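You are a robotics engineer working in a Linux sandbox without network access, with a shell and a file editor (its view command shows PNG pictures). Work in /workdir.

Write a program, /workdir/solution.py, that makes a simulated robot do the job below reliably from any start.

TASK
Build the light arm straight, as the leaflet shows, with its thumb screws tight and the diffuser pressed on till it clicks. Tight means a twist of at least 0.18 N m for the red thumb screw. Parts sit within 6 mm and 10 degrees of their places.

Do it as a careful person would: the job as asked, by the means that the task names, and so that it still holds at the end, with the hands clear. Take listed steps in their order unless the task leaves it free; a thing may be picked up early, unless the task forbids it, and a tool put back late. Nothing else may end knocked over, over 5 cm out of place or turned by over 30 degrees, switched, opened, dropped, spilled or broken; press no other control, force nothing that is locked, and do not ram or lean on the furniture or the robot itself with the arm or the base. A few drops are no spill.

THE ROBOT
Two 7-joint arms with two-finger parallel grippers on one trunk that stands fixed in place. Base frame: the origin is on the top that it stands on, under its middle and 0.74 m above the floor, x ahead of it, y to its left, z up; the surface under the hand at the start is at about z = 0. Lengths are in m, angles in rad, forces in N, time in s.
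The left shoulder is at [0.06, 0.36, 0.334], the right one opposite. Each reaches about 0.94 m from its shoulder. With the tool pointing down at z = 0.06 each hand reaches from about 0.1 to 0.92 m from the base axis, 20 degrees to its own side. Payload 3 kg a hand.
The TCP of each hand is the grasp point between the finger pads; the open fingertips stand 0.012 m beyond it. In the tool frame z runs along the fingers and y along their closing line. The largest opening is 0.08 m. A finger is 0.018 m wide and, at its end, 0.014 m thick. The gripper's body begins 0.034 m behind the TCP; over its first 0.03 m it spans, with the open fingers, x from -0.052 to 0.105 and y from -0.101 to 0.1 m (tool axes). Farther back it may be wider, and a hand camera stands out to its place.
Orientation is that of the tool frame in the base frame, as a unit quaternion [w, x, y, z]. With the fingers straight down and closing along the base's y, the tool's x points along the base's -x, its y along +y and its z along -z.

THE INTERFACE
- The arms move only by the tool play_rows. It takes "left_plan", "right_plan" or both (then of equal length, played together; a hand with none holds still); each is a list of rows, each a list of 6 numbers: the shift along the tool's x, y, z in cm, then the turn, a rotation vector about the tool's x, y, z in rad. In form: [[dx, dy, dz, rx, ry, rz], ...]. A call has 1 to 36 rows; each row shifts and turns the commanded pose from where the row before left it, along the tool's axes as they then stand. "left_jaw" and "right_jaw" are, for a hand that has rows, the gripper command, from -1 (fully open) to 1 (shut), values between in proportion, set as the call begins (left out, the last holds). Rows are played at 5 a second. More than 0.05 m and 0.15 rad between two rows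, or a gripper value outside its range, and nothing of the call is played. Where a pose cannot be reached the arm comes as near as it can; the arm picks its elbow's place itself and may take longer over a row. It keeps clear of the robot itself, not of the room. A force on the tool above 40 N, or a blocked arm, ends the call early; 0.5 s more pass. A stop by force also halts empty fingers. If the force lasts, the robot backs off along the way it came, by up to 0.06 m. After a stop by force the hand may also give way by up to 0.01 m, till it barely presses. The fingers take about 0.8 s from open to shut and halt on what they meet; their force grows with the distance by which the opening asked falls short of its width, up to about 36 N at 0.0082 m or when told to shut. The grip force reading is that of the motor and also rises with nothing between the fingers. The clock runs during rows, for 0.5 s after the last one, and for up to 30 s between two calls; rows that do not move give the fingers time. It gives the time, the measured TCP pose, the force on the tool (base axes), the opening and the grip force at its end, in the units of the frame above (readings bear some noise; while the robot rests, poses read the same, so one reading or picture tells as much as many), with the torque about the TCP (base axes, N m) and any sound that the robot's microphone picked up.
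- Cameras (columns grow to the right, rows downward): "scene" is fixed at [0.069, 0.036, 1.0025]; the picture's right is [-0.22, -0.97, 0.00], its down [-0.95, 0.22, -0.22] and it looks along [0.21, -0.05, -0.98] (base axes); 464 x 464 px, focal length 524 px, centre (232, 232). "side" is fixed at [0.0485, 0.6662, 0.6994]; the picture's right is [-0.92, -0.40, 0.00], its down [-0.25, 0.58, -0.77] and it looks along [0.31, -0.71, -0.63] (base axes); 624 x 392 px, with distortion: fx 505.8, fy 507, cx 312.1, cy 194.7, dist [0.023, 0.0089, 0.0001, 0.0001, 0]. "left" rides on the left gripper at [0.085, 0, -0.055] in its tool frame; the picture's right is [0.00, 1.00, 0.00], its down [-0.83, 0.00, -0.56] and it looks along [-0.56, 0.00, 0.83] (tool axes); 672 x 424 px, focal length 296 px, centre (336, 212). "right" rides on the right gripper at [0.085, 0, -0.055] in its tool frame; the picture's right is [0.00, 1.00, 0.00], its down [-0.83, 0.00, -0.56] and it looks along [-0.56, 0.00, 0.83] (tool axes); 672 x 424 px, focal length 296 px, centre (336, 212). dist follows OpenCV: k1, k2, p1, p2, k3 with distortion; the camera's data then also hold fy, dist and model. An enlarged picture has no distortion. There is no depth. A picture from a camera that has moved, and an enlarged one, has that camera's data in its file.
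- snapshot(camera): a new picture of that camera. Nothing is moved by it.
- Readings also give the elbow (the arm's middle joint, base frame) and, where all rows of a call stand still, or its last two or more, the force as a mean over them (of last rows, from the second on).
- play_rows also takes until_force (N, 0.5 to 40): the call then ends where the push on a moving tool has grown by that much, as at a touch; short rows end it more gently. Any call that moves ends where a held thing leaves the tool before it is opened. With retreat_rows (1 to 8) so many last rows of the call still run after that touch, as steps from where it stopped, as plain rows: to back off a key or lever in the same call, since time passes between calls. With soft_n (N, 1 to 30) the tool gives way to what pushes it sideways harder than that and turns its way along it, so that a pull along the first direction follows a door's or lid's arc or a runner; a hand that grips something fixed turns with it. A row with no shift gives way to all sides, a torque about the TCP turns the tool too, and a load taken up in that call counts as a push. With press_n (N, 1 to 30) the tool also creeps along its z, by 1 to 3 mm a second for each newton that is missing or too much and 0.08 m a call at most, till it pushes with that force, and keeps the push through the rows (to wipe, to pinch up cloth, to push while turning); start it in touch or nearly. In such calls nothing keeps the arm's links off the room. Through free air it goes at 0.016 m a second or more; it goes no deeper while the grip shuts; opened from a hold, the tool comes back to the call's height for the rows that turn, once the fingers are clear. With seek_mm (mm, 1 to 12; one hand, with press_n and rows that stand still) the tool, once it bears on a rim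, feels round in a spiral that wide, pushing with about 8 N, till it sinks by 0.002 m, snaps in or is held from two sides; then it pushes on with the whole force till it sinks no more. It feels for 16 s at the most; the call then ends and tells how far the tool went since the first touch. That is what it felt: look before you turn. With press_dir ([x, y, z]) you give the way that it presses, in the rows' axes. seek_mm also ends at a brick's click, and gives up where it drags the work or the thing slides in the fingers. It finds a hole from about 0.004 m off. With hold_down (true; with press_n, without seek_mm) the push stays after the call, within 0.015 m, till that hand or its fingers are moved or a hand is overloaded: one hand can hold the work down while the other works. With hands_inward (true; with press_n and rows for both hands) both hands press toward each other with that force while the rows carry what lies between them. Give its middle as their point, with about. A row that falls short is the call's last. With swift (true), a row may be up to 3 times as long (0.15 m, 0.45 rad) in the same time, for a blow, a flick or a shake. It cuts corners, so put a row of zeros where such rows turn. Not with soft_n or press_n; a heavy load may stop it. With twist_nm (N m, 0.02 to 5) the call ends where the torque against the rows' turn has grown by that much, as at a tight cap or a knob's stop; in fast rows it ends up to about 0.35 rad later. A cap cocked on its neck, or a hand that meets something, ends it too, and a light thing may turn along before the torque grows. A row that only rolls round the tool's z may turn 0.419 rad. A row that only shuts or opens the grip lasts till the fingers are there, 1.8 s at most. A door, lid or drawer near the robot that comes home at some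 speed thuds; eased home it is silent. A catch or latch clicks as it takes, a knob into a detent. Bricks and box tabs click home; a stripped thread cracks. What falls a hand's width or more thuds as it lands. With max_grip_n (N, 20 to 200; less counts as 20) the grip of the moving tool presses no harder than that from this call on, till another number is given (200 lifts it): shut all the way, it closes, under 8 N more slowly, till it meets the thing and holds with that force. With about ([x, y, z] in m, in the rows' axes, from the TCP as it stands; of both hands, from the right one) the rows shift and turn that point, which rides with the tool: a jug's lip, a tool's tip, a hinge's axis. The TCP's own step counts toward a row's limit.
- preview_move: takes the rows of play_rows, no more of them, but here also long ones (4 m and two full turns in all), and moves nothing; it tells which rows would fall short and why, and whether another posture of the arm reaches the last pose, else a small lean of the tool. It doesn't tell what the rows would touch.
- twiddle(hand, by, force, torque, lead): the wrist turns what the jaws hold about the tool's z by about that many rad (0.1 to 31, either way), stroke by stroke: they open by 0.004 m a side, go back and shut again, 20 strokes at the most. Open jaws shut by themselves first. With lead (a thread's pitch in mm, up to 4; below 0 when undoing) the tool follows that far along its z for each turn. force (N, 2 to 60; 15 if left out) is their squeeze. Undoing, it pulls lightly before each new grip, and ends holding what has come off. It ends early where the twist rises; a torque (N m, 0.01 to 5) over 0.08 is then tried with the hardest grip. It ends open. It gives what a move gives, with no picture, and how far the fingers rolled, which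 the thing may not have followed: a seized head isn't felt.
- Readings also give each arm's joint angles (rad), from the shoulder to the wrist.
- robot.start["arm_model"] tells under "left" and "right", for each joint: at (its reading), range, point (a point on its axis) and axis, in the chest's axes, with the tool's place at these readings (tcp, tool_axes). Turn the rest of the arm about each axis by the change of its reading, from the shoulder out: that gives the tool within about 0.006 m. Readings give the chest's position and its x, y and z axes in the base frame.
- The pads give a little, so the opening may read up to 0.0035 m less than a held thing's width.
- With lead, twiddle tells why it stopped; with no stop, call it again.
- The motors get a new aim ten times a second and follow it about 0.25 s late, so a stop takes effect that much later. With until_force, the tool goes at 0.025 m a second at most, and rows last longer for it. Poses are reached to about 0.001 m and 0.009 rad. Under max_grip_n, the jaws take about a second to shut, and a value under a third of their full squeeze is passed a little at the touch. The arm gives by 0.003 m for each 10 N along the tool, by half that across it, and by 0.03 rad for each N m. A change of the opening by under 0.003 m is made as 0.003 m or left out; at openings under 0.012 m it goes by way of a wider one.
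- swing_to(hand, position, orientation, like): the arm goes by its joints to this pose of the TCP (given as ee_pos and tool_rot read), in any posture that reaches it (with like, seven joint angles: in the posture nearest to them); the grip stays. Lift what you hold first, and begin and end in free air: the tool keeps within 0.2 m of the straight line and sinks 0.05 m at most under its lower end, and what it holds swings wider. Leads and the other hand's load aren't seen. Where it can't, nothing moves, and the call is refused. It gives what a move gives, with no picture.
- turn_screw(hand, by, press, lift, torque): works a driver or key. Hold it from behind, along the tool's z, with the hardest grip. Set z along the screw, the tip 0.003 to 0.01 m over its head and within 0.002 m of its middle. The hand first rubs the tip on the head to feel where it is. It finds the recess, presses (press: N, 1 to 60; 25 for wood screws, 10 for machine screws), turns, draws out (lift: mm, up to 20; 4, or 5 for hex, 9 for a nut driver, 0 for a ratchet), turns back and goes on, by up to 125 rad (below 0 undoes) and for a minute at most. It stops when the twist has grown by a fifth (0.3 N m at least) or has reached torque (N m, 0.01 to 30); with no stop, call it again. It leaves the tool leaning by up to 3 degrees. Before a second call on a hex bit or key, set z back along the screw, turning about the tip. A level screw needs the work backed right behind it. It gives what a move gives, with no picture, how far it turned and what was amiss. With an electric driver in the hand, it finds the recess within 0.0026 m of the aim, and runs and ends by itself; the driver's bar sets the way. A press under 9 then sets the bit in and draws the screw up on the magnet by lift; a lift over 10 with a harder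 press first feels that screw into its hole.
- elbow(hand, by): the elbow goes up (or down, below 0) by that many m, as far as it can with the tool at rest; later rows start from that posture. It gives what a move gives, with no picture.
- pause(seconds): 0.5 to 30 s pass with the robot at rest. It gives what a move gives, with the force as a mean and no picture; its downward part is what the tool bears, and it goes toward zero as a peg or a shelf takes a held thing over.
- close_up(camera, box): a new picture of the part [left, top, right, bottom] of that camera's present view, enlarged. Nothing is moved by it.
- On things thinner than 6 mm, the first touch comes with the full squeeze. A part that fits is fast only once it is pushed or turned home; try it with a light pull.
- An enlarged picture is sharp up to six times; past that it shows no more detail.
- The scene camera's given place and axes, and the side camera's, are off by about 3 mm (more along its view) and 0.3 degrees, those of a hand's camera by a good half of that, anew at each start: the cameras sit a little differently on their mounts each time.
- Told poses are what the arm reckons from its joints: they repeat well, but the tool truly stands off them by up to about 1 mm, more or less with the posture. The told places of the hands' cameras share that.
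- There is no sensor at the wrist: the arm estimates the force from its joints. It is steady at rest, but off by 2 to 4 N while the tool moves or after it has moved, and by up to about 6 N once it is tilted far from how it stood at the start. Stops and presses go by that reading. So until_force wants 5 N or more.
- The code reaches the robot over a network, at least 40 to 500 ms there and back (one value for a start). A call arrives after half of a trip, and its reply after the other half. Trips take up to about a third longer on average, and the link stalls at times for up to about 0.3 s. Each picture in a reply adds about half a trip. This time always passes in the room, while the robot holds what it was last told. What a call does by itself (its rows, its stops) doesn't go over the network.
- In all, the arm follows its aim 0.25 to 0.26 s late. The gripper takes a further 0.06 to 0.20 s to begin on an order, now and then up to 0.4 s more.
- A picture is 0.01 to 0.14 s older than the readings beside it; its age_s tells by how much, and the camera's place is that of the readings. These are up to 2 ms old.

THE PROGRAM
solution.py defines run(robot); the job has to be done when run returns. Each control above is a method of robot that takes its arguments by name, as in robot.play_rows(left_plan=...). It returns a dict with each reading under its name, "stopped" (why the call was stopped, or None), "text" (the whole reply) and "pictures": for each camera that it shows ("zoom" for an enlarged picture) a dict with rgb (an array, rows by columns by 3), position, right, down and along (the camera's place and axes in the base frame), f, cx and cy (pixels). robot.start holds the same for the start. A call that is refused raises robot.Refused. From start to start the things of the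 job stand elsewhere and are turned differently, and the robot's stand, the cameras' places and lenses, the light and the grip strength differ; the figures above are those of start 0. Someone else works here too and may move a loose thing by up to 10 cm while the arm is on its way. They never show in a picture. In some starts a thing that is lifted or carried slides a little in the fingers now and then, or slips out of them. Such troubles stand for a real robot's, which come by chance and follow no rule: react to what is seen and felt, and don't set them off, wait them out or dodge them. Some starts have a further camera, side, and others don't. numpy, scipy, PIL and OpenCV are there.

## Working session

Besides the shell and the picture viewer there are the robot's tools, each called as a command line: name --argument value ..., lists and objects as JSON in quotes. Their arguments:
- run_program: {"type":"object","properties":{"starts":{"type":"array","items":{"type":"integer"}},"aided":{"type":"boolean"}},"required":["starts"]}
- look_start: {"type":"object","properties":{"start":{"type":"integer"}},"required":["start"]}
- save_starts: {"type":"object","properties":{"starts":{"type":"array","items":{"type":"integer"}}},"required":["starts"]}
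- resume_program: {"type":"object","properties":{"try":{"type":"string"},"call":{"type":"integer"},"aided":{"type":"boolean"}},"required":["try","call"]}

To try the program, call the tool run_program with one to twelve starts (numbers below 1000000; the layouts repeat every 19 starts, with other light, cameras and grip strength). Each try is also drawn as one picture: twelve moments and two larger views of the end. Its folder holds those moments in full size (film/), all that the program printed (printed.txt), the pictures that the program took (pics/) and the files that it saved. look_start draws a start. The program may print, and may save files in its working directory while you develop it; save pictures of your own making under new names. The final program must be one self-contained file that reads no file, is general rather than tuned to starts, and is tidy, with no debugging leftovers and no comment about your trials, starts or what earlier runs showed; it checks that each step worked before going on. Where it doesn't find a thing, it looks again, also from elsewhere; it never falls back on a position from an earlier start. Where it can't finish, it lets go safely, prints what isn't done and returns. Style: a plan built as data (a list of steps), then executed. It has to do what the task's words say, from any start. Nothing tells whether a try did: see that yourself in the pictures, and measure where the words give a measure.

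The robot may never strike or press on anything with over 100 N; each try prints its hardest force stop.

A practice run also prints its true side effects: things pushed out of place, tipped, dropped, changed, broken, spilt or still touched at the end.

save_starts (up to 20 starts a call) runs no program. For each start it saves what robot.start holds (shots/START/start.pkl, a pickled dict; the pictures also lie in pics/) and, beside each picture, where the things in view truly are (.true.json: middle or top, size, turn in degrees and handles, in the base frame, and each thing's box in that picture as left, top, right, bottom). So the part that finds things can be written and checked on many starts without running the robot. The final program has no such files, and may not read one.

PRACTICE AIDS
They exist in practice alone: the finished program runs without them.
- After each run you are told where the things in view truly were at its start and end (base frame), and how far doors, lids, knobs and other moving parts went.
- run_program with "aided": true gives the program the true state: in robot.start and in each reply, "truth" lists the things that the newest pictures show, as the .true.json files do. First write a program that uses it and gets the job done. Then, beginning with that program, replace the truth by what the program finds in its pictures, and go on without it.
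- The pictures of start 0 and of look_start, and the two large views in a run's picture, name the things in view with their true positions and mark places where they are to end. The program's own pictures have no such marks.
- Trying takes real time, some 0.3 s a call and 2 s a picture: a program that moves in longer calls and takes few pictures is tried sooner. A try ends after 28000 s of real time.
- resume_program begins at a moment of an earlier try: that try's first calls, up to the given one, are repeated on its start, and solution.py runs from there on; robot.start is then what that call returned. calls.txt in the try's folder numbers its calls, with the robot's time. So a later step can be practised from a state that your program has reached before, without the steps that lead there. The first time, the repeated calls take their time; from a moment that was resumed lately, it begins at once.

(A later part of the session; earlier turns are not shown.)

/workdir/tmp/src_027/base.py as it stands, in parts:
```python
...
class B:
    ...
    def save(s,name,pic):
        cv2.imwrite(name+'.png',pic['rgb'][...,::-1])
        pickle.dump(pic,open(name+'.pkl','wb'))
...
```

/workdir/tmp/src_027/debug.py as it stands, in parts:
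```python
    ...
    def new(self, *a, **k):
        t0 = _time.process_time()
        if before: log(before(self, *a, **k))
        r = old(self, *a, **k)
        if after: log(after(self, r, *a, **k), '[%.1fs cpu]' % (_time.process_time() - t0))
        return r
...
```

run_program --starts '[74,80,81,82,83,84,85,86,87,88,89,90]' --aided false

```text
start 74: the program ran to its end; ended at 1310 s after 615 calls; force stops 2, the hardest at 40 N; side effects: none; picture: runs/028_start74/film.png
truly, at the start (base frame, m): long blue arm middle [0.3, 0.259, 0.017], turned 165.0 degrees; short gold arm middle [0.328, 0.013, 0.017], turned -70.0 degrees; video lamp middle [0.158, -0.255, 0.01], turned 87.0 degrees; red thumb screw middle [0.426, 0.035, 0.021], turned -111.0 degrees; red thumb screw middle [0.423, 0.096, 0.021], turned 144.0 degrees; red thumb screw middle [0.195, -0.171, 0.013], turned -161.0 degrees; white diffuser middle [0.285, -0.226, 0.016], turned -87.0 degrees; light arm leaflet middle [0.607, 0.057, 0.133], turned -84.0 degrees; hand grip middle [0.365, 0.146, 0.019], turned -90.0 degrees; screw holder middle [0.433, -0.05, 0.019], turned -90.0 degrees; light arm board middle [0.345, 0.03, 0.008], turned -90.0 degrees
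truly, at the end (base frame, m): long blue arm middle [0.365, 0.053, 0.017], turned -90.0 degrees; short gold arm middle [0.365, -0.012, 0.017], turned -90.0 degrees; video lamp middle [0.365, -0.066, 0.018], turned -91.0 degrees; red thumb screw middle [0.365, 0.013, 0.031], turned -163.0 degrees; red thumb screw middle [0.365, 0.093, 0.031], turned -46.0 degrees; red thumb screw middle [0.365, -0.038, 0.031], turned 49.0 degrees; white diffuser middle [0.365, -0.079, 0.03], turned 180.0 degrees; light arm leaflet middle [0.607, 0.057, 0.133], turned -84.0 degrees; hand grip middle [0.365, 0.146, 0.019], turned -90.0 degrees
Done: find the board and the hand grip
Done: slide the long blue arm into the grip
Done: stand the first thumb screw in its joint
Done: tighten the first thumb screw
Trying to slide the short gold arm into the blue one: the left hand did not get hold of the short gold arm
Done: slide the short gold arm into the blue one
Done: stand the second thumb screw in its joint
Done: tighten the second thumb screw
Done: slide the lamp into the gold arm
Done: stand the third thumb screw in its joint
Done: tighten the third thumb screw
Done: set the diffuser on the lamp
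Done: press the diffuser on till it clicks

start 80: the program ran to its end; ended at 1431 s after 624 calls; force stops 0; side effects: none; picture: runs/028_start80/film.png
truly, at the start (base frame, m): long blue arm middle [0.269, 0.044, 0.017], turned 7.0 degrees; short gold arm middle [0.324, -0.071, 0.017], turned -15.0 degrees; video lamp middle [0.337, -0.226, 0.018], turned 140.0 degrees; red thumb screw middle [0.444, -0.068, 0.021], turned 47.0 degrees; red thumb screw middle [0.413, 0.048, 0.017], turned 107.0 degrees; red thumb screw middle [0.455, -0.32, 0.013], turned 88.0 degrees; white diffuser middle [0.24, -0.337, 0.014], turned 73.0 degrees; light arm leaflet middle [0.6, -0.042, 0.133], turned -93.0 degrees; screw holder middle [0.433, -0.15, 0.019], turned -90.0 degrees; hand grip middle [0.365, 0.046, 0.019], turned -90.0 degrees
truly, at the end (base frame, m): long blue arm middle [0.364, -0.047, 0.017], turned -90.0 degrees; short gold arm middle [0.364, -0.112, 0.017], turned -91.0 degrees; video lamp middle [0.364, -0.165, 0.018], turned -89.0 degrees; red thumb screw middle [0.364, -0.006, 0.031], turned 81.0 degrees; red thumb screw middle [0.364, -0.087, 0.031], turned -112.0 degrees; red thumb screw middle [0.363, -0.138, 0.031], turned 61.0 degrees; white diffuser middle [0.364, -0.178, 0.03], turned 98.0 degrees; screw holder middle [0.433, -0.15, 0.019], turned -90.0 degrees; light arm leaflet middle [0.6, -0.042, 0.133], turned -93.0 degrees
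Done: find the board and the hand grip
Done: slide the long blue arm into the grip
Done: stand the first thumb screw in its joint
Done: tighten the first thumb screw
Done: slide the short gold arm into the blue one
Done: stand the second thumb screw in its joint
Done: tighten the second thumb screw
Done: slide the lamp into the gold arm
Done: stand the third thumb screw in its joint
Done: tighten the third thumb screw
Done: set the diffuser on the lamp
Done: press the diffuser on till it clicks

start 81: the program ran to its end; ended at 1188 s after 551 calls; force stops 0; side effects: none; picture: runs/028_start81/film.png
truly, at the start (base frame, m): long blue arm middle [0.217, 0.139, 0.015], turned 28.0 degrees; short gold arm middle [0.309, -0.012, 0.017], turned 124.0 degrees; video lamp middle [0.371, -0.129, 0.018], turned -80.0 degrees; red thumb screw middle [0.403, 0.091, 0.021], turned -107.0 degrees; red thumb screw middle [0.427, 0.03, 0.017], turned 12.0 degrees; red thumb screw middle [0.321, -0.162, 0.021], turned -82.0 degrees; white diffuser middle [0.502, -0.309, 0.008], turned 6.0 degrees; light arm leaflet middle [0.606, -0.022, 0.133], turned -87.0 degrees; screw holder middle [0.433, -0.1, 0.019], turned -90.0 degrees; hand grip middle [0.365, 0.096, 0.019], turned -90.0 degrees; light arm board middle [0.345, -0.02, 0.008], turned -90.0 degrees
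truly, at the end (base frame, m): long blue arm middle [0.365, 0.002, 0.017], turned -90.0 degrees; short gold arm middle [0.366, -0.064, 0.017], turned -89.0 degrees; video lamp middle [0.366, -0.117, 0.018], turned -91.0 degrees; red thumb screw middle [0.366, -0.09, 0.031], turned -115.0 degrees; red thumb screw middle [0.365, -0.038, 0.031], turned -160.0 degrees; red thumb screw middle [0.365, 0.042, 0.031], turned 19.0 degrees; white diffuser middle [0.366, -0.129, 0.03], turned 63.0 degrees; screw holder middle [0.433, -0.101, 0.019], turned -90.0 degrees
Done: find the board and the hand grip
Done: slide the long blue arm into the grip
Done: stand the first thumb screw in its joint
Done: tighten the first thumb screw
Done: slide the short gold arm into the blue one
Done: stand the second thumb screw in its joint
Done: tighten the second thumb screw
Trying to slide the lamp into the gold arm: the video lamp does not sit right in its joint
Done: slide the lamp into the gold arm
Done: stand the third thumb screw in its joint
Done: tighten the third thumb screw
Trying to set the diffuser on the lamp: the right hand did not get hold of the white diffuser
Done: set the diffuser on the lamp
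Done: press the diffuser on till it clicks

start 82: the program ran to its end; ended at 1223 s after 490 calls; force stops 2, the hardest at 40 N; side effects: none; picture: runs/028_start82/film.png
truly, at the start (base frame, m): long blue arm middle [0.283, 0.209, 0.017], turned 105.0 degrees; short gold arm middle [0.309, -0.013, 0.017], turned -66.0 degrees; video lamp middle [0.447, -0.159, 0.018], turned 136.0 degrees; red thumb screw middle [0.486, 0.022, 0.012], turned -153.0 degrees; red thumb screw middle [0.404, 0.11, 0.017], turned 149.0 degrees; red thumb screw middle [0.358, -0.18, 0.021], turned 108.0 degrees; white diffuser middle [0.308, -0.201, 0.014], turned -107.0 degrees; light arm leaflet middle [0.616, 0.062, 0.133], turned -88.0 degrees; hand grip middle [0.365, 0.196, 0.019], turned -90.0 degrees; screw holder middle [0.433, 0.0, 0.019], turned -90.0 degrees; light arm board middle [0.345, 0.08, 0.008], turned -90.0 degrees
truly, at the end (base frame, m): long blue arm middle [0.365, 0.103, 0.017], turned -90.0 degrees; short gold arm middle [0.365, 0.037, 0.017], turned -89.0 degrees; video lamp middle [0.365, -0.017, 0.018], turned -90.0 degrees; red thumb screw middle [0.365, 0.011, 0.031], turned -1.0 degrees; red thumb screw middle [0.365, 0.144, 0.031], turned 91.0 degrees; red thumb screw middle [0.365, 0.063, 0.031], turned 31.0 degrees; white diffuser middle [0.365, -0.029, 0.03], turned 40.0 degrees; hand grip middle [0.365, 0.196, 0.019], turned -90.0 degrees; light arm leaflet middle [0.616, 0.062, 0.133], turned -88.0 degrees
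Done: find the board and the hand grip
Done: slide the long blue arm into the grip
Done: stand the first thumb screw in its joint
Done: tighten the first thumb screw
Done: slide the short gold arm into the blue one
Done: stand the second thumb screw in its joint
Done: tighten the second thumb screw
Done: slide the lamp into the gold arm
Done: stand the third thumb screw in its joint
Done: tighten the third thumb screw
Done: set the diffuser on the lamp
Done: press the diffuser on till it clicks

start 83: the program ran to its end; ended at 1253 s after 547 calls; force stops 0; side effects: none; picture: runs/028_start83/film.png
truly, at the start (base frame, m): long blue arm middle [0.292, 0.213, 0.017], turned -39.0 degrees; short gold arm middle [0.271, 0.033, 0.017], turned 86.0 degrees; video lamp middle [0.172, 0.046, 0.018], turned -11.0 degrees; red thumb screw middle [0.397, 0.079, 0.021], turned 82.0 degrees; red thumb screw middle [0.371, -0.012, 0.021], turned 119.0 degrees; red thumb screw middle [0.408, -0.286, 0.013], turned 99.0 degrees; white diffuser middle [0.304, -0.25, 0.016], turned 87.0 degrees; light arm leaflet middle [0.546, 0.009, 0.133], turned -87.0 degrees; screw holder middle [0.383, -0.1, 0.019], turned -90.0 degrees; hand grip middle [0.315, 0.096, 0.019], turned -90.0 degrees; light arm board middle [0.295, -0.02, 0.008], turned -90.0 degrees
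truly, at the end (base frame, m): long blue arm middle [0.315, 0.004, 0.017], turned -90.0 degrees; short gold arm middle [0.315, -0.062, 0.017], turned -89.0 degrees; video lamp middle [0.316, -0.115, 0.018], turned -89.0 degrees; red thumb screw middle [0.315, -0.036, 0.031], turned 32.0 degrees; red thumb screw middle [0.315, 0.044, 0.031], turned 30.0 degrees; red thumb screw middle [0.315, -0.088, 0.031], turned -122.0 degrees; white diffuser middle [0.316, -0.127, 0.03], turned 26.0 degrees
Done: find the board and the hand grip
Done: slide the long blue arm into the grip
Done: stand the first thumb screw in its joint
Done: tighten the first thumb screw
Done: slide the short gold arm into the blue one
Done: stand the second thumb screw in its joint
Done: tighten the second thumb screw
Done: slide the lamp into the gold arm
Done: stand the third thumb screw in its joint
Done: tighten the third thumb screw
Trying to set the diffuser on the lamp: the left hand did not get hold of the white diffuser
Done: set the diffuser on the lamp
Done: press the diffuser on till it clicks

start 84: the program ran to its end; ended at 1300 s after 543 calls; force stops 0; side effects: none; picture: runs/028_start84/film.png
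truly, at the start (base frame, m): long blue arm middle [0.2, 0.198, 0.009], turned -85.0 degrees; short gold arm middle [0.334, -0.068, 0.017], turned 161.0 degrees; video lamp middle [0.2, -0.262, 0.014], turned 26.0 degrees; red thumb screw middle [0.432, -0.011, 0.017], turned -140.0 degrees; red thumb screw middle [0.433, -0.15, 0.036], turned -90.0 degrees; red thumb screw middle [0.382, -0.33, 0.013], turned -1.0 degrees; white diffuser middle [0.265, -0.346, 0.015], turned 6.0 degrees; light arm leaflet middle [0.615, -0.076, 0.133], turned -86.0 degrees; screw holder middle [0.433, -0.15, 0.019], turned -90.0 degrees; hand grip middle [0.365, 0.046, 0.019], turned -90.0 degrees; light arm board middle [0.345, -0.07, 0.008], turned -90.0 degrees
truly, at the end (base frame, m): long blue arm middle [0.365, -0.047, 0.017], turned -90.0 degrees; short gold arm middle [0.365, -0.112, 0.017], turned -90.0 degrees; video lamp middle [0.366, -0.165, 0.018], turned -89.0 degrees; red thumb screw middle [0.365, -0.087, 0.031], turned -58.0 degrees; red thumb screw middle [0.365, -0.007, 0.031], turned -90.0 degrees; red thumb screw middle [0.365, -0.138, 0.031], turned -161.0 degrees; white diffuser middle [0.366, -0.178, 0.03], turned -115.0 degrees; light arm leaflet middle [0.615, -0.076, 0.133], turned -86.0 degrees; screw holder middle [0.433, -0.15, 0.019], turned -90.0 degrees
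Done: find the board and the hand grip
Done: slide the long blue arm into the grip
Trying to stand the first thumb screw in its joint: the red thumb screw slipped out of the left hand
Done: stand the first thumb screw in its joint
Done: tighten the first thumb screw
Done: slide the short gold arm into the blue one
Done: stand the second thumb screw in its joint
Done: tighten the second thumb screw
Done: slide the lamp into the gold arm
Done: stand the third thumb screw in its joint
Done: tighten the third thumb screw
Done: set the diffuser on the lamp
Done: press the diffuser on till it clicks

start 85: the program ran to its end; ended at 1293 s after 567 calls; force stops 0; side effects: none; picture: runs/028_start85/film.png
truly, at the start (base frame, m): long blue arm middle [0.287, 0.223, 0.017], turned 25.0 degrees; short gold arm middle [0.312, -0.03, 0.017], turned 166.0 degrees; video lamp middle [0.216, 0.066, 0.015], turned 62.0 degrees; red thumb screw middle [0.487, 0.01, 0.009], turned 22.0 degrees; red thumb screw middle [0.429, 0.056, 0.017], turned -124.0 degrees; red thumb screw middle [0.371, -0.18, 0.021], turned 38.0 degrees; white diffuser middle [0.301, -0.25, 0.014], turned -62.0 degrees; light arm leaflet middle [0.617, 0.04, 0.133], turned -89.0 degrees; screw holder middle [0.433, -0.05, 0.019], turned -90.0 degrees; light arm board middle [0.345, 0.03, 0.008], turned -90.0 degrees; hand grip middle [0.365, 0.146, 0.019], turned -90.0 degrees
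truly, at the end (base frame, m): long blue arm middle [0.365, 0.052, 0.017], turned -90.0 degrees; short gold arm middle [0.366, -0.014, 0.017], turned -91.0 degrees; video lamp middle [0.365, -0.067, 0.018], turned -90.0 degrees; red thumb screw middle [0.365, -0.04, 0.031], turned 35.0 degrees; red thumb screw middle [0.366, 0.012, 0.031], turned 63.0 degrees; red thumb screw middle [0.366, 0.092, 0.031], turned -73.0 degrees; white diffuser middle [0.365, -0.08, 0.03], turned 147.0 degrees; hand grip middle [0.366, 0.145, 0.019], turned -90.0 degrees; light arm leaflet middle [0.617, 0.04, 0.133], turned -89.0 degrees
Done: find the board and the hand grip
Done: slide the long blue arm into the grip
Trying to stand the first thumb screw in its joint: the red thumb screw slipped out of the right hand
Done: stand the first thumb screw in its joint
Done: tighten the first thumb screw
Trying to slide the short gold arm into the blue one: the red thumb screw slipped out of the left hand
Done: slide the short gold arm into the blue one
Done: stand the second thumb screw in its joint
Done: tighten the second thumb screw
Done: slide the lamp into the gold arm
Trying to stand the third thumb screw in its joint: the right hand did not get hold of the red thumb screw
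Done: stand the third thumb screw in its joint
Done: tighten the third thumb screw
Done: set the diffuser on the lamp
Done: press the diffuser on till it clicks

start 86: the program ran to its end; ended at 1219 s after 551 calls; force stops 0; side effects: none; picture: runs/028_start86/film.png
truly, at the start (base frame, m): long blue arm middle [0.135, 0.186, 0.009], turned 113.0 degrees; short gold arm middle [0.3, 0.049, 0.017], turned 165.0 degrees; video lamp middle [0.215, -0.233, 0.015], turned 57.0 degrees; red thumb screw middle [0.496, 0.031, 0.023], turned 0.0 degrees; red thumb screw middle [0.364, 0.001, 0.031], turned -95.0 degrees; red thumb screw middle [0.226, -0.117, 0.014], turned -125.0 degrees; white diffuser middle [0.38, -0.21, 0.016], turned 175.0 degrees; light arm leaflet middle [0.611, -0.014, 0.133], turned -95.0 degrees; hand grip middle [0.365, 0.146, 0.019], turned -90.0 degrees; screw holder middle [0.433, -0.05, 0.019], turned -90.0 degrees; light arm board middle [0.345, 0.03, 0.008], turned -90.0 degrees
truly, at the end (base frame, m): long blue arm middle [0.366, 0.053, 0.017], turned -89.0 degrees; short gold arm middle [0.366, -0.013, 0.017], turned -90.0 degrees; video lamp middle [0.366, -0.066, 0.018], turned -91.0 degrees; red thumb screw middle [0.366, -0.039, 0.031], turned 60.0 degrees; red thumb screw middle [0.366, 0.092, 0.031], turned 10.0 degrees; red thumb screw middle [0.367, 0.013, 0.031], turned -26.0 degrees; white diffuser middle [0.366, -0.079, 0.03], turned 146.0 degrees; hand grip middle [0.366, 0.145, 0.019], turned -90.0 degrees
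Done: find the board and the hand grip
Done: slide the long blue arm into the grip
Done: stand the first thumb screw in its joint
Done: tighten the first thumb screw
Done: slide the short gold arm into the blue one
Done: stand the second thumb screw in its joint
Done: tighten the second thumb screw
Done: slide the lamp into the gold arm
Done: stand the third thumb screw in its joint
Done: tighten the third thumb screw
Done: set the diffuser on the lamp
Done: press the diffuser on till it clicks

start 87: the program ran to its end; ended at 1225 s after 549 calls; force stops 0; side effects: none; picture: runs/028_start87/film.png
truly, at the start (base frame, m): long blue arm middle [0.194, 0.07, 0.017], turned 10.0 degrees; short gold arm middle [0.274, -0.04, 0.017], turned -76.0 degrees; video lamp middle [0.254, -0.27, 0.01], turned 8.0 degrees; red thumb screw middle [0.395, 0.151, 0.017], turned 83.0 degrees; red thumb screw middle [0.459, 0.01, 0.009], turned -8.0 degrees; red thumb screw middle [0.159, -0.192, 0.009], turned -28.0 degrees; white diffuser middle [0.313, -0.184, 0.016], turned -61.0 degrees; light arm leaflet middle [0.571, 0.043, 0.133], turned -87.0 degrees; screw holder middle [0.383, -0.05, 0.019], turned -90.0 degrees; hand grip middle [0.315, 0.146, 0.019], turned -90.0 degrees; light arm board middle [0.295, 0.03, 0.008], turned -90.0 degrees
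truly, at the end (base frame, m): long blue arm middle [0.314, 0.052, 0.017], turned -90.0 degrees; short gold arm middle [0.314, -0.014, 0.017], turned -90.0 degrees; video lamp middle [0.314, -0.067, 0.018], turned -90.0 degrees; red thumb screw middle [0.314, 0.092, 0.031], turned 83.0 degrees; red thumb screw middle [0.314, 0.012, 0.031], turned -1.0 degrees; red thumb screw middle [0.314, -0.04, 0.031], turned 60.0 degrees; white diffuser middle [0.314, -0.08, 0.03], turned -30.0 degrees; light arm leaflet middle [0.571, 0.043, 0.133], turned -87.0 degrees
Done: find the board and the hand grip
Done: slide the long blue arm into the grip
Done: stand the first thumb screw in its joint
Done: tighten the first thumb screw
Done: slide the short gold arm into the blue one
Done: stand the second thumb screw in its joint
Done: tighten the second thumb screw
Trying to slide the lamp into the gold arm: the left arm finds no way there
Done: slide the lamp into the gold arm
Done: stand the third thumb screw in its joint
Done: tighten the third thumb screw
Done: set the diffuser on the lamp
Done: press the diffuser on till it clicks

start 88: the program ran to its end; ended at 1385 s after 568 calls; force stops 0; side effects: none; picture: runs/028_start88/film.png
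truly, at the start (base frame, m): long blue arm middle [0.401, 0.09, 0.017], turned 129.0 degrees; short gold arm middle [0.267, 0.001, 0.017], turned -22.0 degrees; video lamp middle [0.269, -0.296, 0.017], turned -89.0 degrees; red thumb screw middle [0.456, -0.026, 0.009], turned 10.0 degrees; red thumb screw middle [0.445, -0.066, 0.023], turned -22.0 degrees; red thumb screw middle [0.337, -0.323, 0.023], turned -91.0 degrees; white diffuser middle [0.135, -0.217, 0.008], turned -115.0 degrees; light arm leaflet middle [0.565, -0.063, 0.133], turned -90.0 degrees; screw holder middle [0.383, -0.1, 0.019], turned -90.0 degrees; hand grip middle [0.315, 0.096, 0.019], turned -90.0 degrees; light arm board middle [0.295, -0.02, 0.008], turned -90.0 degrees
truly, at the end (base frame, m): long blue arm middle [0.315, 0.002, 0.017], turned -91.0 degrees; short gold arm middle [0.315, -0.064, 0.017], turned -90.0 degrees; video lamp middle [0.315, -0.117, 0.018], turned -90.0 degrees; red thumb screw middle [0.314, -0.038, 0.031], turned 32.0 degrees; red thumb screw middle [0.315, 0.042, 0.031], turned -134.0 degrees; red thumb screw middle [0.314, -0.09, 0.031], turned -31.0 degrees; white diffuser middle [0.315, -0.13, 0.03], turned 152.0 degrees; light arm leaflet middle [0.565, -0.063, 0.133], turned -90.0 degrees
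Done: find the board and the hand grip
Done: slide the long blue arm into the grip
Done: stand the first thumb screw in its joint
Done: tighten the first thumb screw
Trying to slide the short gold arm into the blue one: the right hand did not get hold of the short gold arm
Done: slide the short gold arm into the blue one
Done: stand the second thumb screw in its joint
Done: tighten the second thumb screw
Done: slide the lamp into the gold arm
Done: stand the third thumb screw in its joint
Done: tighten the third thumb screw
Done: set the diffuser on the lamp
Done: press the diffuser on till it clicks

start 89: the program ran to its end; ended at 1514 s after 655 calls; force stops 0; side effects: none; picture: runs/028_start89/film.png
truly, at the start (base frame, m): long blue arm middle [0.254, 0.131, 0.017], turned -25.0 degrees; short gold arm middle [0.334, -0.032, 0.017], turned 8.0 degrees; video lamp middle [0.287, -0.237, 0.018], turned -173.0 degrees; red thumb screw middle [0.418, 0.075, 0.021], turned -128.0 degrees; red thumb screw middle [0.449, 0.128, 0.017], turned 7.0 degrees; red thumb screw middle [0.517, -0.247, 0.013], turned -64.0 degrees; white diffuser middle [0.383, -0.246, 0.015], turned -167.0 degrees; light arm leaflet middle [0.603, 0.008, 0.133], turned -90.0 degrees; hand grip middle [0.365, 0.146, 0.019], turned -90.0 degrees; screw holder middle [0.433, -0.05, 0.019], turned -90.0 degrees; light arm board middle [0.345, 0.03, 0.008], turned -90.0 degrees
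truly, at the end (base frame, m): long blue arm middle [0.364, 0.052, 0.017], turned -90.0 degrees; short gold arm middle [0.364, -0.013, 0.017], turned -90.0 degrees; video lamp middle [0.364, -0.066, 0.018], turned -91.0 degrees; red thumb screw middle [0.365, 0.093, 0.031], turned -56.0 degrees; red thumb screw middle [0.364, 0.012, 0.031], turned 64.0 degrees; red thumb screw middle [0.364, -0.039, 0.031], turned -160.0 degrees; white diffuser middle [0.363, -0.079, 0.03], turned 12.0 degrees; hand grip middle [0.365, 0.145, 0.019], turned -90.0 degrees
Done: find the board and the hand grip
Done: slide the long blue arm into the grip
Trying to stand the first thumb screw in its joint: the red thumb screw has slid in the right hand
Done: stand the first thumb screw in its joint
Done: tighten the first thumb screw
Trying to slide the short gold arm into the blue one: the left hand did not get hold of the short gold arm
Trying to slide the short gold arm into the blue one: the short gold arm slipped out of the left hand
Done: slide the short gold arm into the blue one
Done: stand the second thumb screw in its joint
Done: tighten the second thumb screw
Done: slide the lamp into the gold arm
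Done: stand the third thumb screw in its joint
Done: tighten the third thumb screw
Done: set the diffuser on the lamp
Done: press the diffuser on till it clicks

start 90: the program ran to its end; ended at 1252 s after 482 calls; force stops 0; side effects: none; picture: runs/028_start90/film.png
truly, at the start (base frame, m): long blue arm middle [0.235, 0.267, 0.017], turned 27.0 degrees; short gold arm middle [0.277, 0.077, 0.017], turned 29.0 degrees; video lamp middle [0.312, -0.2, 0.018], turned -132.0 degrees; red thumb screw middle [0.421, 0.152, 0.017], turned 112.0 degrees; red thumb screw middle [0.358, -0.023, 0.031], turned -126.0 degrees; red thumb screw middle [0.458, -0.301, 0.009], turned -35.0 degrees; white diffuser middle [0.21, -0.057, 0.013], turned 119.0 degrees; light arm leaflet middle [0.612, 0.084, 0.133], turned -85.0 degrees; hand grip middle [0.365, 0.146, 0.019], turned -90.0 degrees; light arm board middle [0.345, 0.03, 0.008], turned -90.0 degrees; screw holder middle [0.433, -0.05, 0.019], turned -90.0 degrees
truly, at the end (base frame, m): long blue arm middle [0.366, 0.052, 0.017], turned -90.0 degrees; short gold arm middle [0.366, -0.013, 0.017], turned -91.0 degrees; video lamp middle [0.365, -0.067, 0.018], turned -91.0 degrees; red thumb screw middle [0.366, 0.092, 0.031], turned -47.0 degrees; red thumb screw middle [0.366, 0.012, 0.031], turned 170.0 degrees; red thumb screw middle [0.366, -0.039, 0.031], turned 95.0 degrees; white diffuser middle [0.365, -0.079, 0.03], turned 65.0 degrees; light arm leaflet middle [0.612, 0.084, 0.133], turned -85.0 degrees; hand grip middle [0.366, 0.145, 0.019], turned -90.0 degrees
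Done: find the board and the hand grip
Done: slide the long blue arm into the grip
Done: stand the first thumb screw in its joint
Done: tighten the first thumb screw
Done: slide the short gold arm into the blue one
Done: stand the second thumb screw in its joint
Done: tighten the second thumb screw
Done: slide the lamp into the gold arm
Done: stand the third thumb screw in its joint
Done: tighten the third thumb screw
Done: set the diffuser on the lamp
Done: press the diffuser on till it clicks
```

```bash
cd /workdir && for r in 028_start74 028_start82; do echo "== $r"; grep -n -i "stopped:" runs/$r/log.txt | cut -c1-200 | grep -v "until_force\|has grown\|torque\|a touch" | head; done; grep -h "stopped:" runs/028_start*/log.txt | sed 's/[0-9.]\+/N/g' | cut -c1-150 | sort | uniq -c | sort -rn
```

```text
== 028_start74
101:         stopped: stopped in row 23 (right hand): the force on the tool passed its limit at 40 N (the readings are from after the stop); the commanded pose is now the measured one
260:         stopped: stopped in row 5 (left hand): the force on the tool changed by as much as was asked; the commanded pose now lies on the row's line, as far along as the tool got
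379:         stopped: stopped in row 23 (left hand): the force on the tool changed by as much as was asked; the commanded pose now lies on the row's line, as far along as the tool got
467:         stopped: stopped in row 20 (left hand): the force on the tool passed its limit at 40 N (the readings are from after the stop); the commanded pose is now the measured one
677:         stopped: stopped in row 23 (left hand): the force on the tool changed by as much as was asked; the commanded pose now lies on the row's line, as far along as the tool got
884:         stopped: stopped in row 4 (left hand): the force on the tool changed by as much as was asked; the commanded pose now lies on the row's line, as far along as the tool got
899:         stopped: stopped in row 7 (right hand): the force on the tool changed by as much as was asked; the commanded pose now lies on the row's line, as far along as the tool got
== 028_start82
68:         stopped: stopped in row 24 (right hand): the force on the tool changed by as much as was asked; the commanded pose now lies on the row's line, as far along as the tool got
197:         stopped: stopped in row 5 (right hand): the force on the tool changed by as much as was asked; the commanded pose now lies on the row's line, as far along as the tool got
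274:         stopped: stopped in row 24 (left hand): the force on the tool changed by as much as was asked; the commanded pose now lies on the row's line, as far along as the tool got
416:         stopped: stopped in row 5 (right hand): the force on the tool changed by as much as was asked; the commanded pose now lies on the row's line, as far along as the tool got
490:         stopped: stopped in row 24 (left hand): the force on the tool passed its limit at 40 N (the readings are from after the stop); the commanded pose is now the measured one
569:         stopped: stopped in row 20 (right hand): the force on the tool passed its limit at 40 N (the readings are from after the stop); the commanded pose is now the measured one
642:         stopped: stopped in row 5 (right hand): the force on the tool changed by as much as was asked; the commanded pose now lies on the row's line, as far along as the tool got
709:         stopped: stopped in row 4 (left hand): the force on the tool changed by as much as was asked; the commanded pose now lies on the row's line, as far along as the tool got
725:         stopped: stopped in row 7 (right hand): the force on the tool changed by as much as was asked; the commanded pose now lies on the row's line, as far along as the tool got
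     46          stopped: stopped in row N (left hand): the force on the tool changed by as much as was asked; the commanded pose now lies on the row's line, 
     36          stopped: the twist at the wrist rose to the torque asked for
     36          >> stopped: the twist at the wrist rose to the torque asked for
     31          stopped: stopped in row N (right hand): the force on the tool changed by as much as was asked; the commanded pose now lies on the row's line,
      2          stopped: stopped in row N (right hand): the force on the tool passed its limit at N N (the readings are from after the stop); the commanded p
      2          stopped: stopped in row N (left hand): the force on the tool passed its limit at N N (the readings are from after the stop); the commanded po
```

```bash
cd /workdir && for r in runs/028_start* runs/023_start*; do echo -n "$r: "; grep "'until_force': 7}" $r/log.txt | sed 's/.*-> \[\(.*\)\] F\[\(.*\)\] w.*/\1/' | awk '{printf "%s ", $3}'; echo; done
```

```text
runs/028_start74: 58.4 59.2 60.4 
runs/028_start80: 59.3 59.7 59.7 
runs/028_start81: 60.2 59.8 61.4 
runs/028_start82: 59.9 60.1 60.5 
runs/028_start83: 59.5 58.9 60.3 
runs/028_start84: 58.8 62.9 59.3 
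runs/028_start85: 59.5 59.2 58.8 
runs/028_start86: 59.1 58.2 59.7 
runs/028_start87: 58.3 60. 55.1 
runs/028_start88: 60.3 60.3 60.1 
runs/028_start89: 58.4 60.4 58.8 
runs/028_start90: 59.7 59. 59.5 
runs/023_start53: 60. 59.8 59.4 
runs/023_start57: 59.6 60.4 59.2 
runs/023_start58: 60. 59.5 59.2 
runs/023_start59: 58.4 58.3 59. 
runs/023_start60: 59.3 60.3 58.9 
runs/023_start61: 65.5 70.6 58.5 58.9 60. 
runs/023_start62: 59.1 61.8 59.4 
runs/023_start63: 59.1 59. 59.7 
runs/023_start64: 59.3 59.9 60. 
runs/023_start65: 59.5 59. 59.2 
runs/023_start66: 59.5 62.7 59.5 
runs/023_start67: 60.6 58.4 58.2 
```

```bash
cd /workdir && sed -n 92,104p runs/028_start74/log.txt | cut -c1-220; echo; sed -n 458,470p runs/028_start74/log.txt | cut -c1-220; echo; sed -n 480,493p runs/028_start82/log.txt | cut -c1-220; echo;  sed -n 560,572p runs/028_start82/log.txt | cut -c1-220; grep -h -B0 -A1 "'step\|'until_force': 8}" runs/028_start*/log.txt | grep "until_force" | sed 's/.*F\[\(.*\)\] w.*/\1/' | awk -F, '{print $3}' | sort -n | tr '\n' ' '
```

```text
HELD True long blue arm share 0.89 (1) [299.6  259.26  97.49] yaw 164.64 up [0.001 0.003 1.   ] moved [ 0.51 -0.26 -0.06] 0.3deg hold [-0.53 -0.09 17.32] axis [-0.004 -0.003 -1.   ] [0.1s cpu]
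FETCHED right tool [364.8  27.2  25.3] z [ 0.  0. -1.] y [-1. -0. -0.] lean 0 open 30 cost 0.39 | grasp [ 0.6 -0.1 17.3] z [-0.  0. -1.] w 15.7 [0.7s cpu]
    95.0 swing_to right {} -> [364.5  26.9 115.2] F[0.3, 0.6, -1.0] w 0.0152 gf 42 q[ 0.62  0.24  0.27  2.43 -0.14  0.48 -0.57] (5.6s)
    96.3 pause right {'seconds': 0.5} -> [364.4  27.1 115.1] F[0.3, 0.7, -1.1] w 0.0152 gf 42  (1.7s)
  view 14 right f 435
HELD True long blue arm share 0.89 (1) [363.67  28.55  98.36] yaw -90.23 up [-0.002 -0.001  1.   ] moved [-0.88  0.86  0.58] 0.3deg hold [-1.42  0.8  16.73] axis [ 0.    -0.005 -1.   ] [0.1s cpu]
    97.5 play_rows right {'right_plan': 1} -> [364.6  26.1 114.8] F[0.4, 0.8, -1.0] w 0.0152 gf 42  (1.4s)
   102.9 play_rows right {'right_plan': 23, 'until_force': 8} -> [365.5  26.4  25.3] F[0.3, 0.8, -0.3] w 0.0152 gf 42  (7.8s)
         >> stopped in row 23 (right hand): the force on the tool passed its limit at 40 N (the readings are from after the stop); the commanded pose is now the measured one
         stopped: stopped in row 23 (right hand): the force on the tool passed its limit at 40 N (the readings are from after the stop); the commanded pose is now the measured one
   104.0 play_rows right {'right_plan': 1, 'right_jaw': 0.25750000000000006} -> [365.4  26.4  25.2] F[0.1, 0.4, -1.1] w 0.0303 gf 0  (1.6s)
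   106.3 play_rows right {'right_plan': 8} -> [365.2  26.3 114.5] F[0.5, -0.8, -0.7] w 0.0303 gf 0  (1.7s)
   108.2 swing_to right {} -> [ 540.1 -381.2  350.6] F[0.6, 0.2, -0.4] w 0.0303 gf 0 q[-0.07 -0.22  0.02  2.26  0.    1.09 -0.04] (1.5s)

HELD True red thumb screw share 0.84 (1) [449.01  28.93  97.32] yaw 69.19 up [ 0.856  0.517 -0.013] moved [1.82 2.16 0.81] 8.1deg hold [ 3.08  6.94 18.14] axis [0.018 1.    0.019] [0.1s cpu]
ASIDE left tool [285.2  -4.7  38. ] z [ 0.02  0.1  -0.99] y [ 1.   -0.02  0.02] lean 6 open 25 cost 0.33 | grasp [13.9 11.9 -7.3] z [-0.85 -0.52  0.02] w 11.2 [0.4s cpu]
   566.1 swing_to left {} -> [283.7  -4.8 114.8] F[1.6, -1.0, -0.9] w 0.0107 gf 42 q[ 0.75  0.12  0.27  2.58 -0.19  0.53 -0.4 ] (3.4s)
   567.5 pause right {'seconds': 0.5} -> [ 540.6 -378.1  349.5] F[1.0, 0.2, 0.2] w 0.0385 gf 0  (1.4s)
  view 64 left f 982
HELD True red thumb screw share 0.84 (1) [291.04  -0.32  97.53] yaw 91.07 up [0.902 0.431 0.01 ] moved [-0.28 -0.19 -0.3 ] 0.7deg hold [ 2.85  6.66 18.15] axis [0.018 1.    0.007] [0.1s cpu]
   568.7 play_rows left {'left_plan': 1} -> [284.7  -4.3 115.2] F[0.6, -1.1, -1.0] w 0.0107 gf 42  (1.2s)
   573.6 play_rows left {'left_plan': 20, 'until_force': 8} -> [285.4  -4.5  38.8] F[0.6, -1.6, -0.7] w 0.0107 gf 42  (6.3s)
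         >> stopped in row 20 (left hand): the force on the tool passed its limit at 40 N (the readings are from after the stop); the commanded pose is now the measured one
         stopped: stopped in row 20 (left hand): the force on the tool passed its limit at 40 N (the readings are from after the stop); the commanded pose is now the measured one
   574.6 play_rows left {'left_plan': 1, 'left_jaw': 0.37} -> [285.3  -4.4  38.7] F[0.2, -1.3, -1.0] w 0.0248 gf 0  (1.3s)
   576.7 play_rows left {'left_plan': 7} -> [284.9  -4.7 114.6] F[-1.6, -0.7, -2.1] w 0.0248 gf 0  (1.5s)
INSPECT red thumb screw [292.29  -0.06  21.06] yaw 90.08 up [0.901 0.434 0.002]

  view 71 left f 482
HELD True video lamp share 0.95 (1) [ 437.36 -152.15  100.98] yaw 136.26 up [ 0.005 -0.001  1.   ] moved [ 0.02 -1.17  0.4 ] 0.4deg hold [ 0.76  0.89 13.82] axis [ 0.007 -0.001 -1.   ] [0.2s cpu]
FETCHED left tool [363.8 -54.3  21.8] z [-0.    0.01 -1.  ] y [ 1. -0. -0.] lean 0 open 52 cost 1.10 | grasp [ 0.8 -0.9 13.8] z [-0.01 -0.   -1.  ] w 45.4 [1.2s cpu]
   792.1 swing_to left {} -> [363.8 -54.5 115.5] F[0.2, 0.9, 0.3] w 0.0449 gf 30 q[ 0.8   0.28  0.13  2.35 -0.08  0.52 -0.58] (6.9s)
   793.6 pause right {'seconds': 0.5} -> [ 540.2 -380.   350. ] F[0.2, -0.6, 0.5] w 0.0382 gf 0  (1.6s)
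  view 72 left f 473
HELD True video lamp share 0.90 (1) [365.28 -55.42 101.47] yaw -89.88 up [0.003 0.002 1.   ] moved [ 0.68 -1.84 -0.04] 0.1deg hold [-1.1   1.58 13.83] axis [ 0.008 -0.002 -1.   ] [0.2s cpu]
   795.2 play_rows left {'left_plan': 1} -> [363.4 -52.5 114.9] F[0.3, 0.3, 0.7] w 0.0449 gf 30  (1.8s)
   801.0 play_rows left {'left_plan': 24, 'until_force': 8} -> [363.1 -52.   22.2] F[0.2, -0.2, 1.1] w 0.0449 gf 30  (8.6s)
         >> stopped in row 24 (left hand): the force on the tool passed its limit at 40 N (the readings are from after the stop); the commanded pose is now the measured one
         stopped: stopped in row 24 (left hand): the force on the tool passed its limit at 40 N (the readings are from after the stop); the commanded pose is now the measured one
   802.7 play_rows left {'left_plan': 1, 'left_jaw': -0.31000000000000005} -> [363.1 -52.   22.1] F[-0.1, -0.2, 1.3] w 0.0519 gf 0  (1.7s)
   805.1 play_rows left {'left_plan': 8} -> [363.1 -51.6 114.5] F[0.2, -0.9, 0.8] w 0.0519 gf 0  (1.9s)
   806.1 swing_to left {} -> [364.2 -53.3 114.8] F[-0.3, -0.1, 1.1] w 0.0519 gf 0 q[ 0.74  0.28  0.19  2.35 -0.11  0.52 -0.56] (0.7s)

HELD True red thumb screw share 0.85 (1) [477.32  39.34  96.83] yaw -135.30 up [0.981 0.187 0.056] moved [ 0.33  0.55 -0.26] 2.3deg hold [-0.44  6.31 18.3 ] axis [ 0.005  1.    -0.021] [0.1s cpu]
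ASIDE right tool [259.2  12.7  39.3] z [-0.06 -0.09 -0.99] y [-0.7   0.71 -0.02] lean 6 open 25 cost 0.34 | grasp [18.2  3.  -5.9] z [-0.98 -0.19 -0.02] w 11.3 [0.4s cpu]
   873.8 swing_to right {} -> [257.7  14.  115.1] F[1.8, 0.3, 0.1] w 0.0108 gf 30 q[ 0.7   0.11  0.37  2.59 -0.07  0.55  0.35] (3.4s)
   875.3 pause right {'seconds': 0.5} -> [258.   14.  115.1] F[1.9, 0.4, 0.3] w 0.0108 gf 30  (1.7s)
  view 85 right f 974
HELD True red thumb screw share 0.85 (1) [252.94  17.26  96.46] yaw -136.58 up [ 0.996  0.092 -0.003] moved [ 0.12  0.14 -0.24] 0.3deg hold [-0.55  6.33 18.53] axis [ 0.009  1.    -0.02 ] [0.1s cpu]
   876.7 play_rows right {'right_plan': 1} -> [258.1  14.  115. ] F[1.4, -0.7, 0.6] w 0.0108 gf 30  (1.5s)
   881.8 play_rows right {'right_plan': 20, 'until_force': 8} -> [259.7  12.8  39.5] F[0.5, -1.6, 2.1] w 0.0108 gf 30  (8.0s)
         >> stopped in row 20 (right hand): the force on the tool passed its limit at 40 N (the readings are from after the stop); the commanded pose is now the measured one
         stopped: stopped in row 20 (right hand): the force on the tool passed its limit at 40 N (the readings are from after the stop); the commanded pose is now the measured one
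   883.0 play_rows right {'right_plan': 1, 'right_jaw': 0.36749999999999994} -> [259.6  12.6  39.3] F[0.7, -1.1, 2.4] w 0.0248 gf 0  (1.6s)
   885.1 play_rows right {'right_plan': 7} -> [257.9  13.7 114.7] F[-0.8, -0.9, 0.1] w 0.0248 gf 0  (1.5s)
INSPECT red thumb screw [254.68  16.1   20.86] yaw -137.35 up [ 0.996  0.092 -0.004]
 -2.2  -1.6  -1.3  -0.9  -0.8  -0.7  -0.7  -0.4  -0.3  -0.3  -0.3  -0.1  -0.1  -0.1  0.1  0.1  0.1  0.3  0.3  0.4  0.4  0.4  0.4  0.5  0.6  0.7  0.7  0.8  0.8  0.9  0.9  1.0  1.0  1.1  1.1  1.1  1.1  1.1  1.2  1.2  1.3  1.3  1.3  1.3  1.4  1.4  1.4  1.4  1.5  1.5  1.7  1.7  1.8  1.8  1.8  1.9  2.1  2.1  2.1  2.2  2.4  2.6  2.6  2.7  2.8  2.9  3.2  3.2  3.3  3.6  4.0  4.2  4.5  5.1 
```

```bash
cd /workdir && for r in runs/028_start* runs/023_start*; do echo -n "$r: "; grep "misfit\|=====" $r/log.txt | sed 's/.*misfit \([0-9.]*\) mm.*/\1/; s/===== Done: slide.*/|S|/; s/===== Done: stand.*/|I|/; s/===== Done.*//; s/===== Trying.*/T/' | tr '\n' ' '; echo; done; grep -n -B28 -A12 "does not sit right" runs/028_start81/log.txt | grep -v pause | cut -c1-200
```

```text
runs/028_start74:  1.09 0.99 0.17 0.52 |S| 1.44 |I|  T 0.16 0.54 |S| 0.19 |I|  0.77 0.37 0.27 |S| 1.87 |I|    
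runs/028_start80:  0.57 0.46 |S| 2.21 |I|  0.07 0.71 |S| 0.46 |I|  0.45 0.72 |S| 2.78 |I|    
runs/028_start81:  0.90 0.13 0.69 |S| 1.53 |I|  0.27 0.39 |S| 0.67 |I|  0.24 1.40 T 0.18 0.24 |S| 0.20 |I|  T   
runs/028_start82:  0.38 0.89 |S| 1.75 |I|  0.50 0.70 |S| 1.59 |I|  0.42 0.70 |S| 1.72 |I|    
runs/028_start83:  0.13 0.39 |S| 1.84 |I|  0.10 1.14 |S| 1.37 |I|  0.20 0.39 |S| 0.49 |I|  T   
runs/028_start84:  0.69 0.14 0.79 |S| T 2.29 |I|  0.94 0.37 0.89 |S| 0.33 |I|  0.28 0.21 |S| 0.47 |I|    
runs/028_start85:  0.60 0.13 0.12 |S| T 1.25 |I|  T 0.36 0.43 |S| 3.65 |I|  0.27 0.22 |S| T 2.75 |I|    
runs/028_start86:  0.74 0.37 0.56 |S| 3.15 |I|  0.11 0.52 |S| 1.26 |I|  0.84 0.46 0.61 |S| 0.68 |I|    
runs/028_start87:  0.71 0.74 0.63 0.50 0.67 |S| 2.61 |I|  0.10 0.65 |S| 2.55 |I|  T 0.31 0.66 |S| 3.14 |I|    
runs/028_start88:  0.05 0.48 |S| 1.19 |I|  T 0.51 0.33 |S| 0.46 |I|  0.64 1.06 0.43 0.60 |S| 1.23 |I|    
runs/028_start89:  0.92 0.22 0.53 |S| T 0.99 |I|  T T 0.44 0.66 |S| 1.60 |I|  0.27 0.40 |S| 0.58 |I|    
runs/028_start90:  0.26 0.56 |S| 1.42 |I|  0.13 0.16 |S| 0.55 |I|  0.58 0.72 |S| 1.41 |I|    
runs/023_start53:  0.23 0.30 |S| 0.78 |I|  T 0.96 0.35 0.79 |S| 0.65 |I|  0.28 0.44 |S| 0.22 |I|    
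runs/023_start57:  0.33 0.59 |S| 0.83 |I|  0.18 0.70 |S| 1.90 |I|  0.50 0.55 |S| 0.68 |I|  T T   
runs/023_start58:  0.76 0.81 0.44 0.48 |S| 3.37 |I|  T T 0.70 0.11 1.44 |S| 0.22 |I|  0.29 0.56 |S| T 0.70 |I|    
runs/023_start59:  0.44 0.46 |S| 0.95 |I|  0.13 0.40 |S| 0.43 |I|  0.55 0.28 |S| 0.15 |I|    
runs/023_start60:  0.20 0.26 |S| 2.58 |I|  0.74 0.37 0.69 |S| 0.60 |I|  0.30 0.70 |S| 2.41 |I|    
runs/023_start61:  T 0.16 0.74 |S| 1.58 |I|  0.38 0.52 |S| 1.43 |I|  0.19 0.77 |S| 1.79 |I|    
runs/023_start62:  0.55 0.27 |S| T 1.09 |I|  0.31 1.03 |S| T 1.11 |I|  0.59 0.21 |S| 0.43 |I|    
runs/023_start63:  0.27 0.38 |S| 1.92 |I|  0.31 0.62 |S| 2.23 |I|  0.51 0.20 |S| 1.71 |I|    
runs/023_start64:  0.26 0.38 |S| 2.28 |I|  0.64 0.36 0.49 |S| T 2.24 |I|  0.49 0.49 |S| 3.16 |I| T    
runs/023_start65:  0.03 0.81 |S| 1.45 |I|  0.66 0.06 0.70 |S| 0.80 |I|  0.46 0.31 |S| 0.25 |I|    
runs/023_start66:  0.24 0.29 |S| 1.83 |I|  0.53 0.65 |S| 0.30 |I|  0.21 0.20 |S| 0.31 |I|    
runs/023_start67:  0.35 0.22 |S| 0.48 |I|  T 0.38 0.58 |S| 0.33 |I|  0.31 0.80 |S| 0.94 |I|    
526-REFIT True video lamp share 0.85 (1) [ 366.63 -152.36    8.84] yaw -90.51 up [-0.  0.  1.] moved [ 0.07 -0.07  0.84] 0.2deg [0.3s cpu]
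528-  view 78 left f 387
529-REFIT True short gold arm share 0.81 (1) [365.43 -62.85   7.15] yaw -88.72 up [-0.  0.  1.] moved [-0.73 -0.63 -0.85] 0.5deg [0.1s cpu]
530-   759.9 play_rows left {'left_plan': 1} -> [ 366.4 -152.3  115. ] F[-1.1, 1.4, 0.8] w 0.0525 gf 0  (0.7s)
531-   763.9 play_rows left {'left_plan': 4, 'until_force': 10} -> [ 366.3 -152.5   28.5] F[-2.5, 1.7, 2.6] w 0.0525 gf 0  (3.1s)
532-   765.6 play_rows left {'left_plan': 1, 'left_jaw': 1.0, 'max_grip_n': 200} -> [ 366.2 -152.5   28.7] F[-2.7, 1.7, 2.7] w 0.0447 gf 29  (2.1s)
534-  view 79 left f 598
535-REFIT True video lamp share 0.89 (1) [ 365.92 -151.8     9.38] yaw -90.74 up [0.002 0.003 1.   ] moved [-0.22  0.66  1.36] 0.5deg [0.3s cpu]
537-  view 80 left f 296
538-REFIT True short gold arm share 0.81 (6) [365.5  -62.52   8.48] yaw -88.91 up [-0. -0.  1.] moved [0.08 0.33 0.48] 0.2deg [0.3s cpu]
539-   769.7 play_rows left {'left_plan': 1, 'until_force': 15} -> [ 366.2 -152.4   28.7] F[-2.0, 2.6, 1.7] w 0.0447 gf 29  (2.1s)
540-   771.9 play_rows left {'left_plan': 8, 'until_force': 15} -> [ 366.4 -129.1   28.6] F[-2.1, -0.8, 1.9] w 0.0447 gf 29  (3.6s)
542-  view 81 left f 596
543-REFIT True video lamp share 0.84 (1) [ 365.85 -128.75    9.48] yaw -90.18 up [0.    0.003 1.   ] moved [-0.11 -0.22  1.44] 0.3deg [0.4s cpu]
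544-     misfit 0.24 mm 0.13 deg [0.0s cpu]
545-   775.1 play_rows left {'left_plan': 1, 'left_jaw': -0.32499999999999996} -> [ 366.2 -129.2   28.5] F[-2.2, 0.3, 2.2] w 0.0528 gf 0  (1.8s)
546-   777.3 play_rows left {'left_plan': 8} -> [ 366.4 -128.9  114.8] F[-1.9, 1.9, -1.1] w 0.0528 gf 0  (1.6s)
548-  view 82 left f 866
549-REFIT True video lamp share 0.80 (1) [ 362.81 -130.22    8.84] yaw -92.81 up [0. 0. 1.] moved [-2.47 -1.48  0.83] 2.6deg [0.3s cpu]
551-  view 83 left f 530
552-REFIT True short gold arm share 0.91 (1) [365.38 -63.26   8.46] yaw -89.00 up [-0.     0.005  1.   ] moved [-0.22 -0.74  0.46] 0.3deg [0.1s cpu]
553-     misfit 1.40 mm 2.89 deg [0.0s cpu]
554:===== Trying to slide the lamp into the gold arm: the video lamp does not sit right in its joint
555-SURVEY
556-   782.2 swing_to left {} -> [481.4 -31.6 208.5] F[-2.6, -0.4, 0.2] w 0.0528 gf 0 q[ 0.48  0.21  0.27  2.17 -0.06  0.69 -0.23] (1.8s)
557-   783.7 swing_to left {} -> [539.7 389.9 349.8] F[-2.5, -1.2, 0.9] w 0.0528 gf 0 q[ 0.06 -0.22 -0.12  2.26 -0.02  1.09 -0.04] (1.3s)
559-  view 84 scene f 958
560-     identify red thumb screw 0.88 [424.44  82.38  20.71] yaw -90.82 up [ 0.985 -0.168 -0.05 ]
561-     identify video lamp 0.91 [ 363.   -131.95    7.98] yaw -92.86 up [-0.  0.  1.]
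562-     identify white diffuser 0.02 [ 406.96 -156.38   24.32] yaw 1.87 up [ 0.  0. -1.]
564-  view 85 scene f 941
565-     identify white diffuser 0.89 [ 503.26 -311.94   -0.03] yaw 1.78 up [-0.002  0.001  1.   ]
566-SURVEYED thumb [403.  89.  22.]; lamp [ 364. -119.   18.]; diffuser [ 503. -312.    8.] [1.2s cpu]
```

```bash
cd /workdir && python3 - <<'EOF'
from PIL import Image, ImageDraw
ns=[493,495,504,506,517,521,523,568,576,593,608,677]
W,H=560,353
im=Image.new('RGB',(W*3,H*4))
for i,n in enumerate(ns):
    p=Image.open(f'runs/027_start74/pics/{n}_zoom.png').convert('RGB').point(lambda v:min(255,int(255*(v/255)**0.7))); p.thumbnail((W,H))
    ImageDraw.Draw(p).text((4,4),str(n),fill=(255,255,0))
    im.paste(p,((i%3)*W,(i//3)*H))
im.save('tmp/m74.png')
EOF
```

```text
(no output)
```

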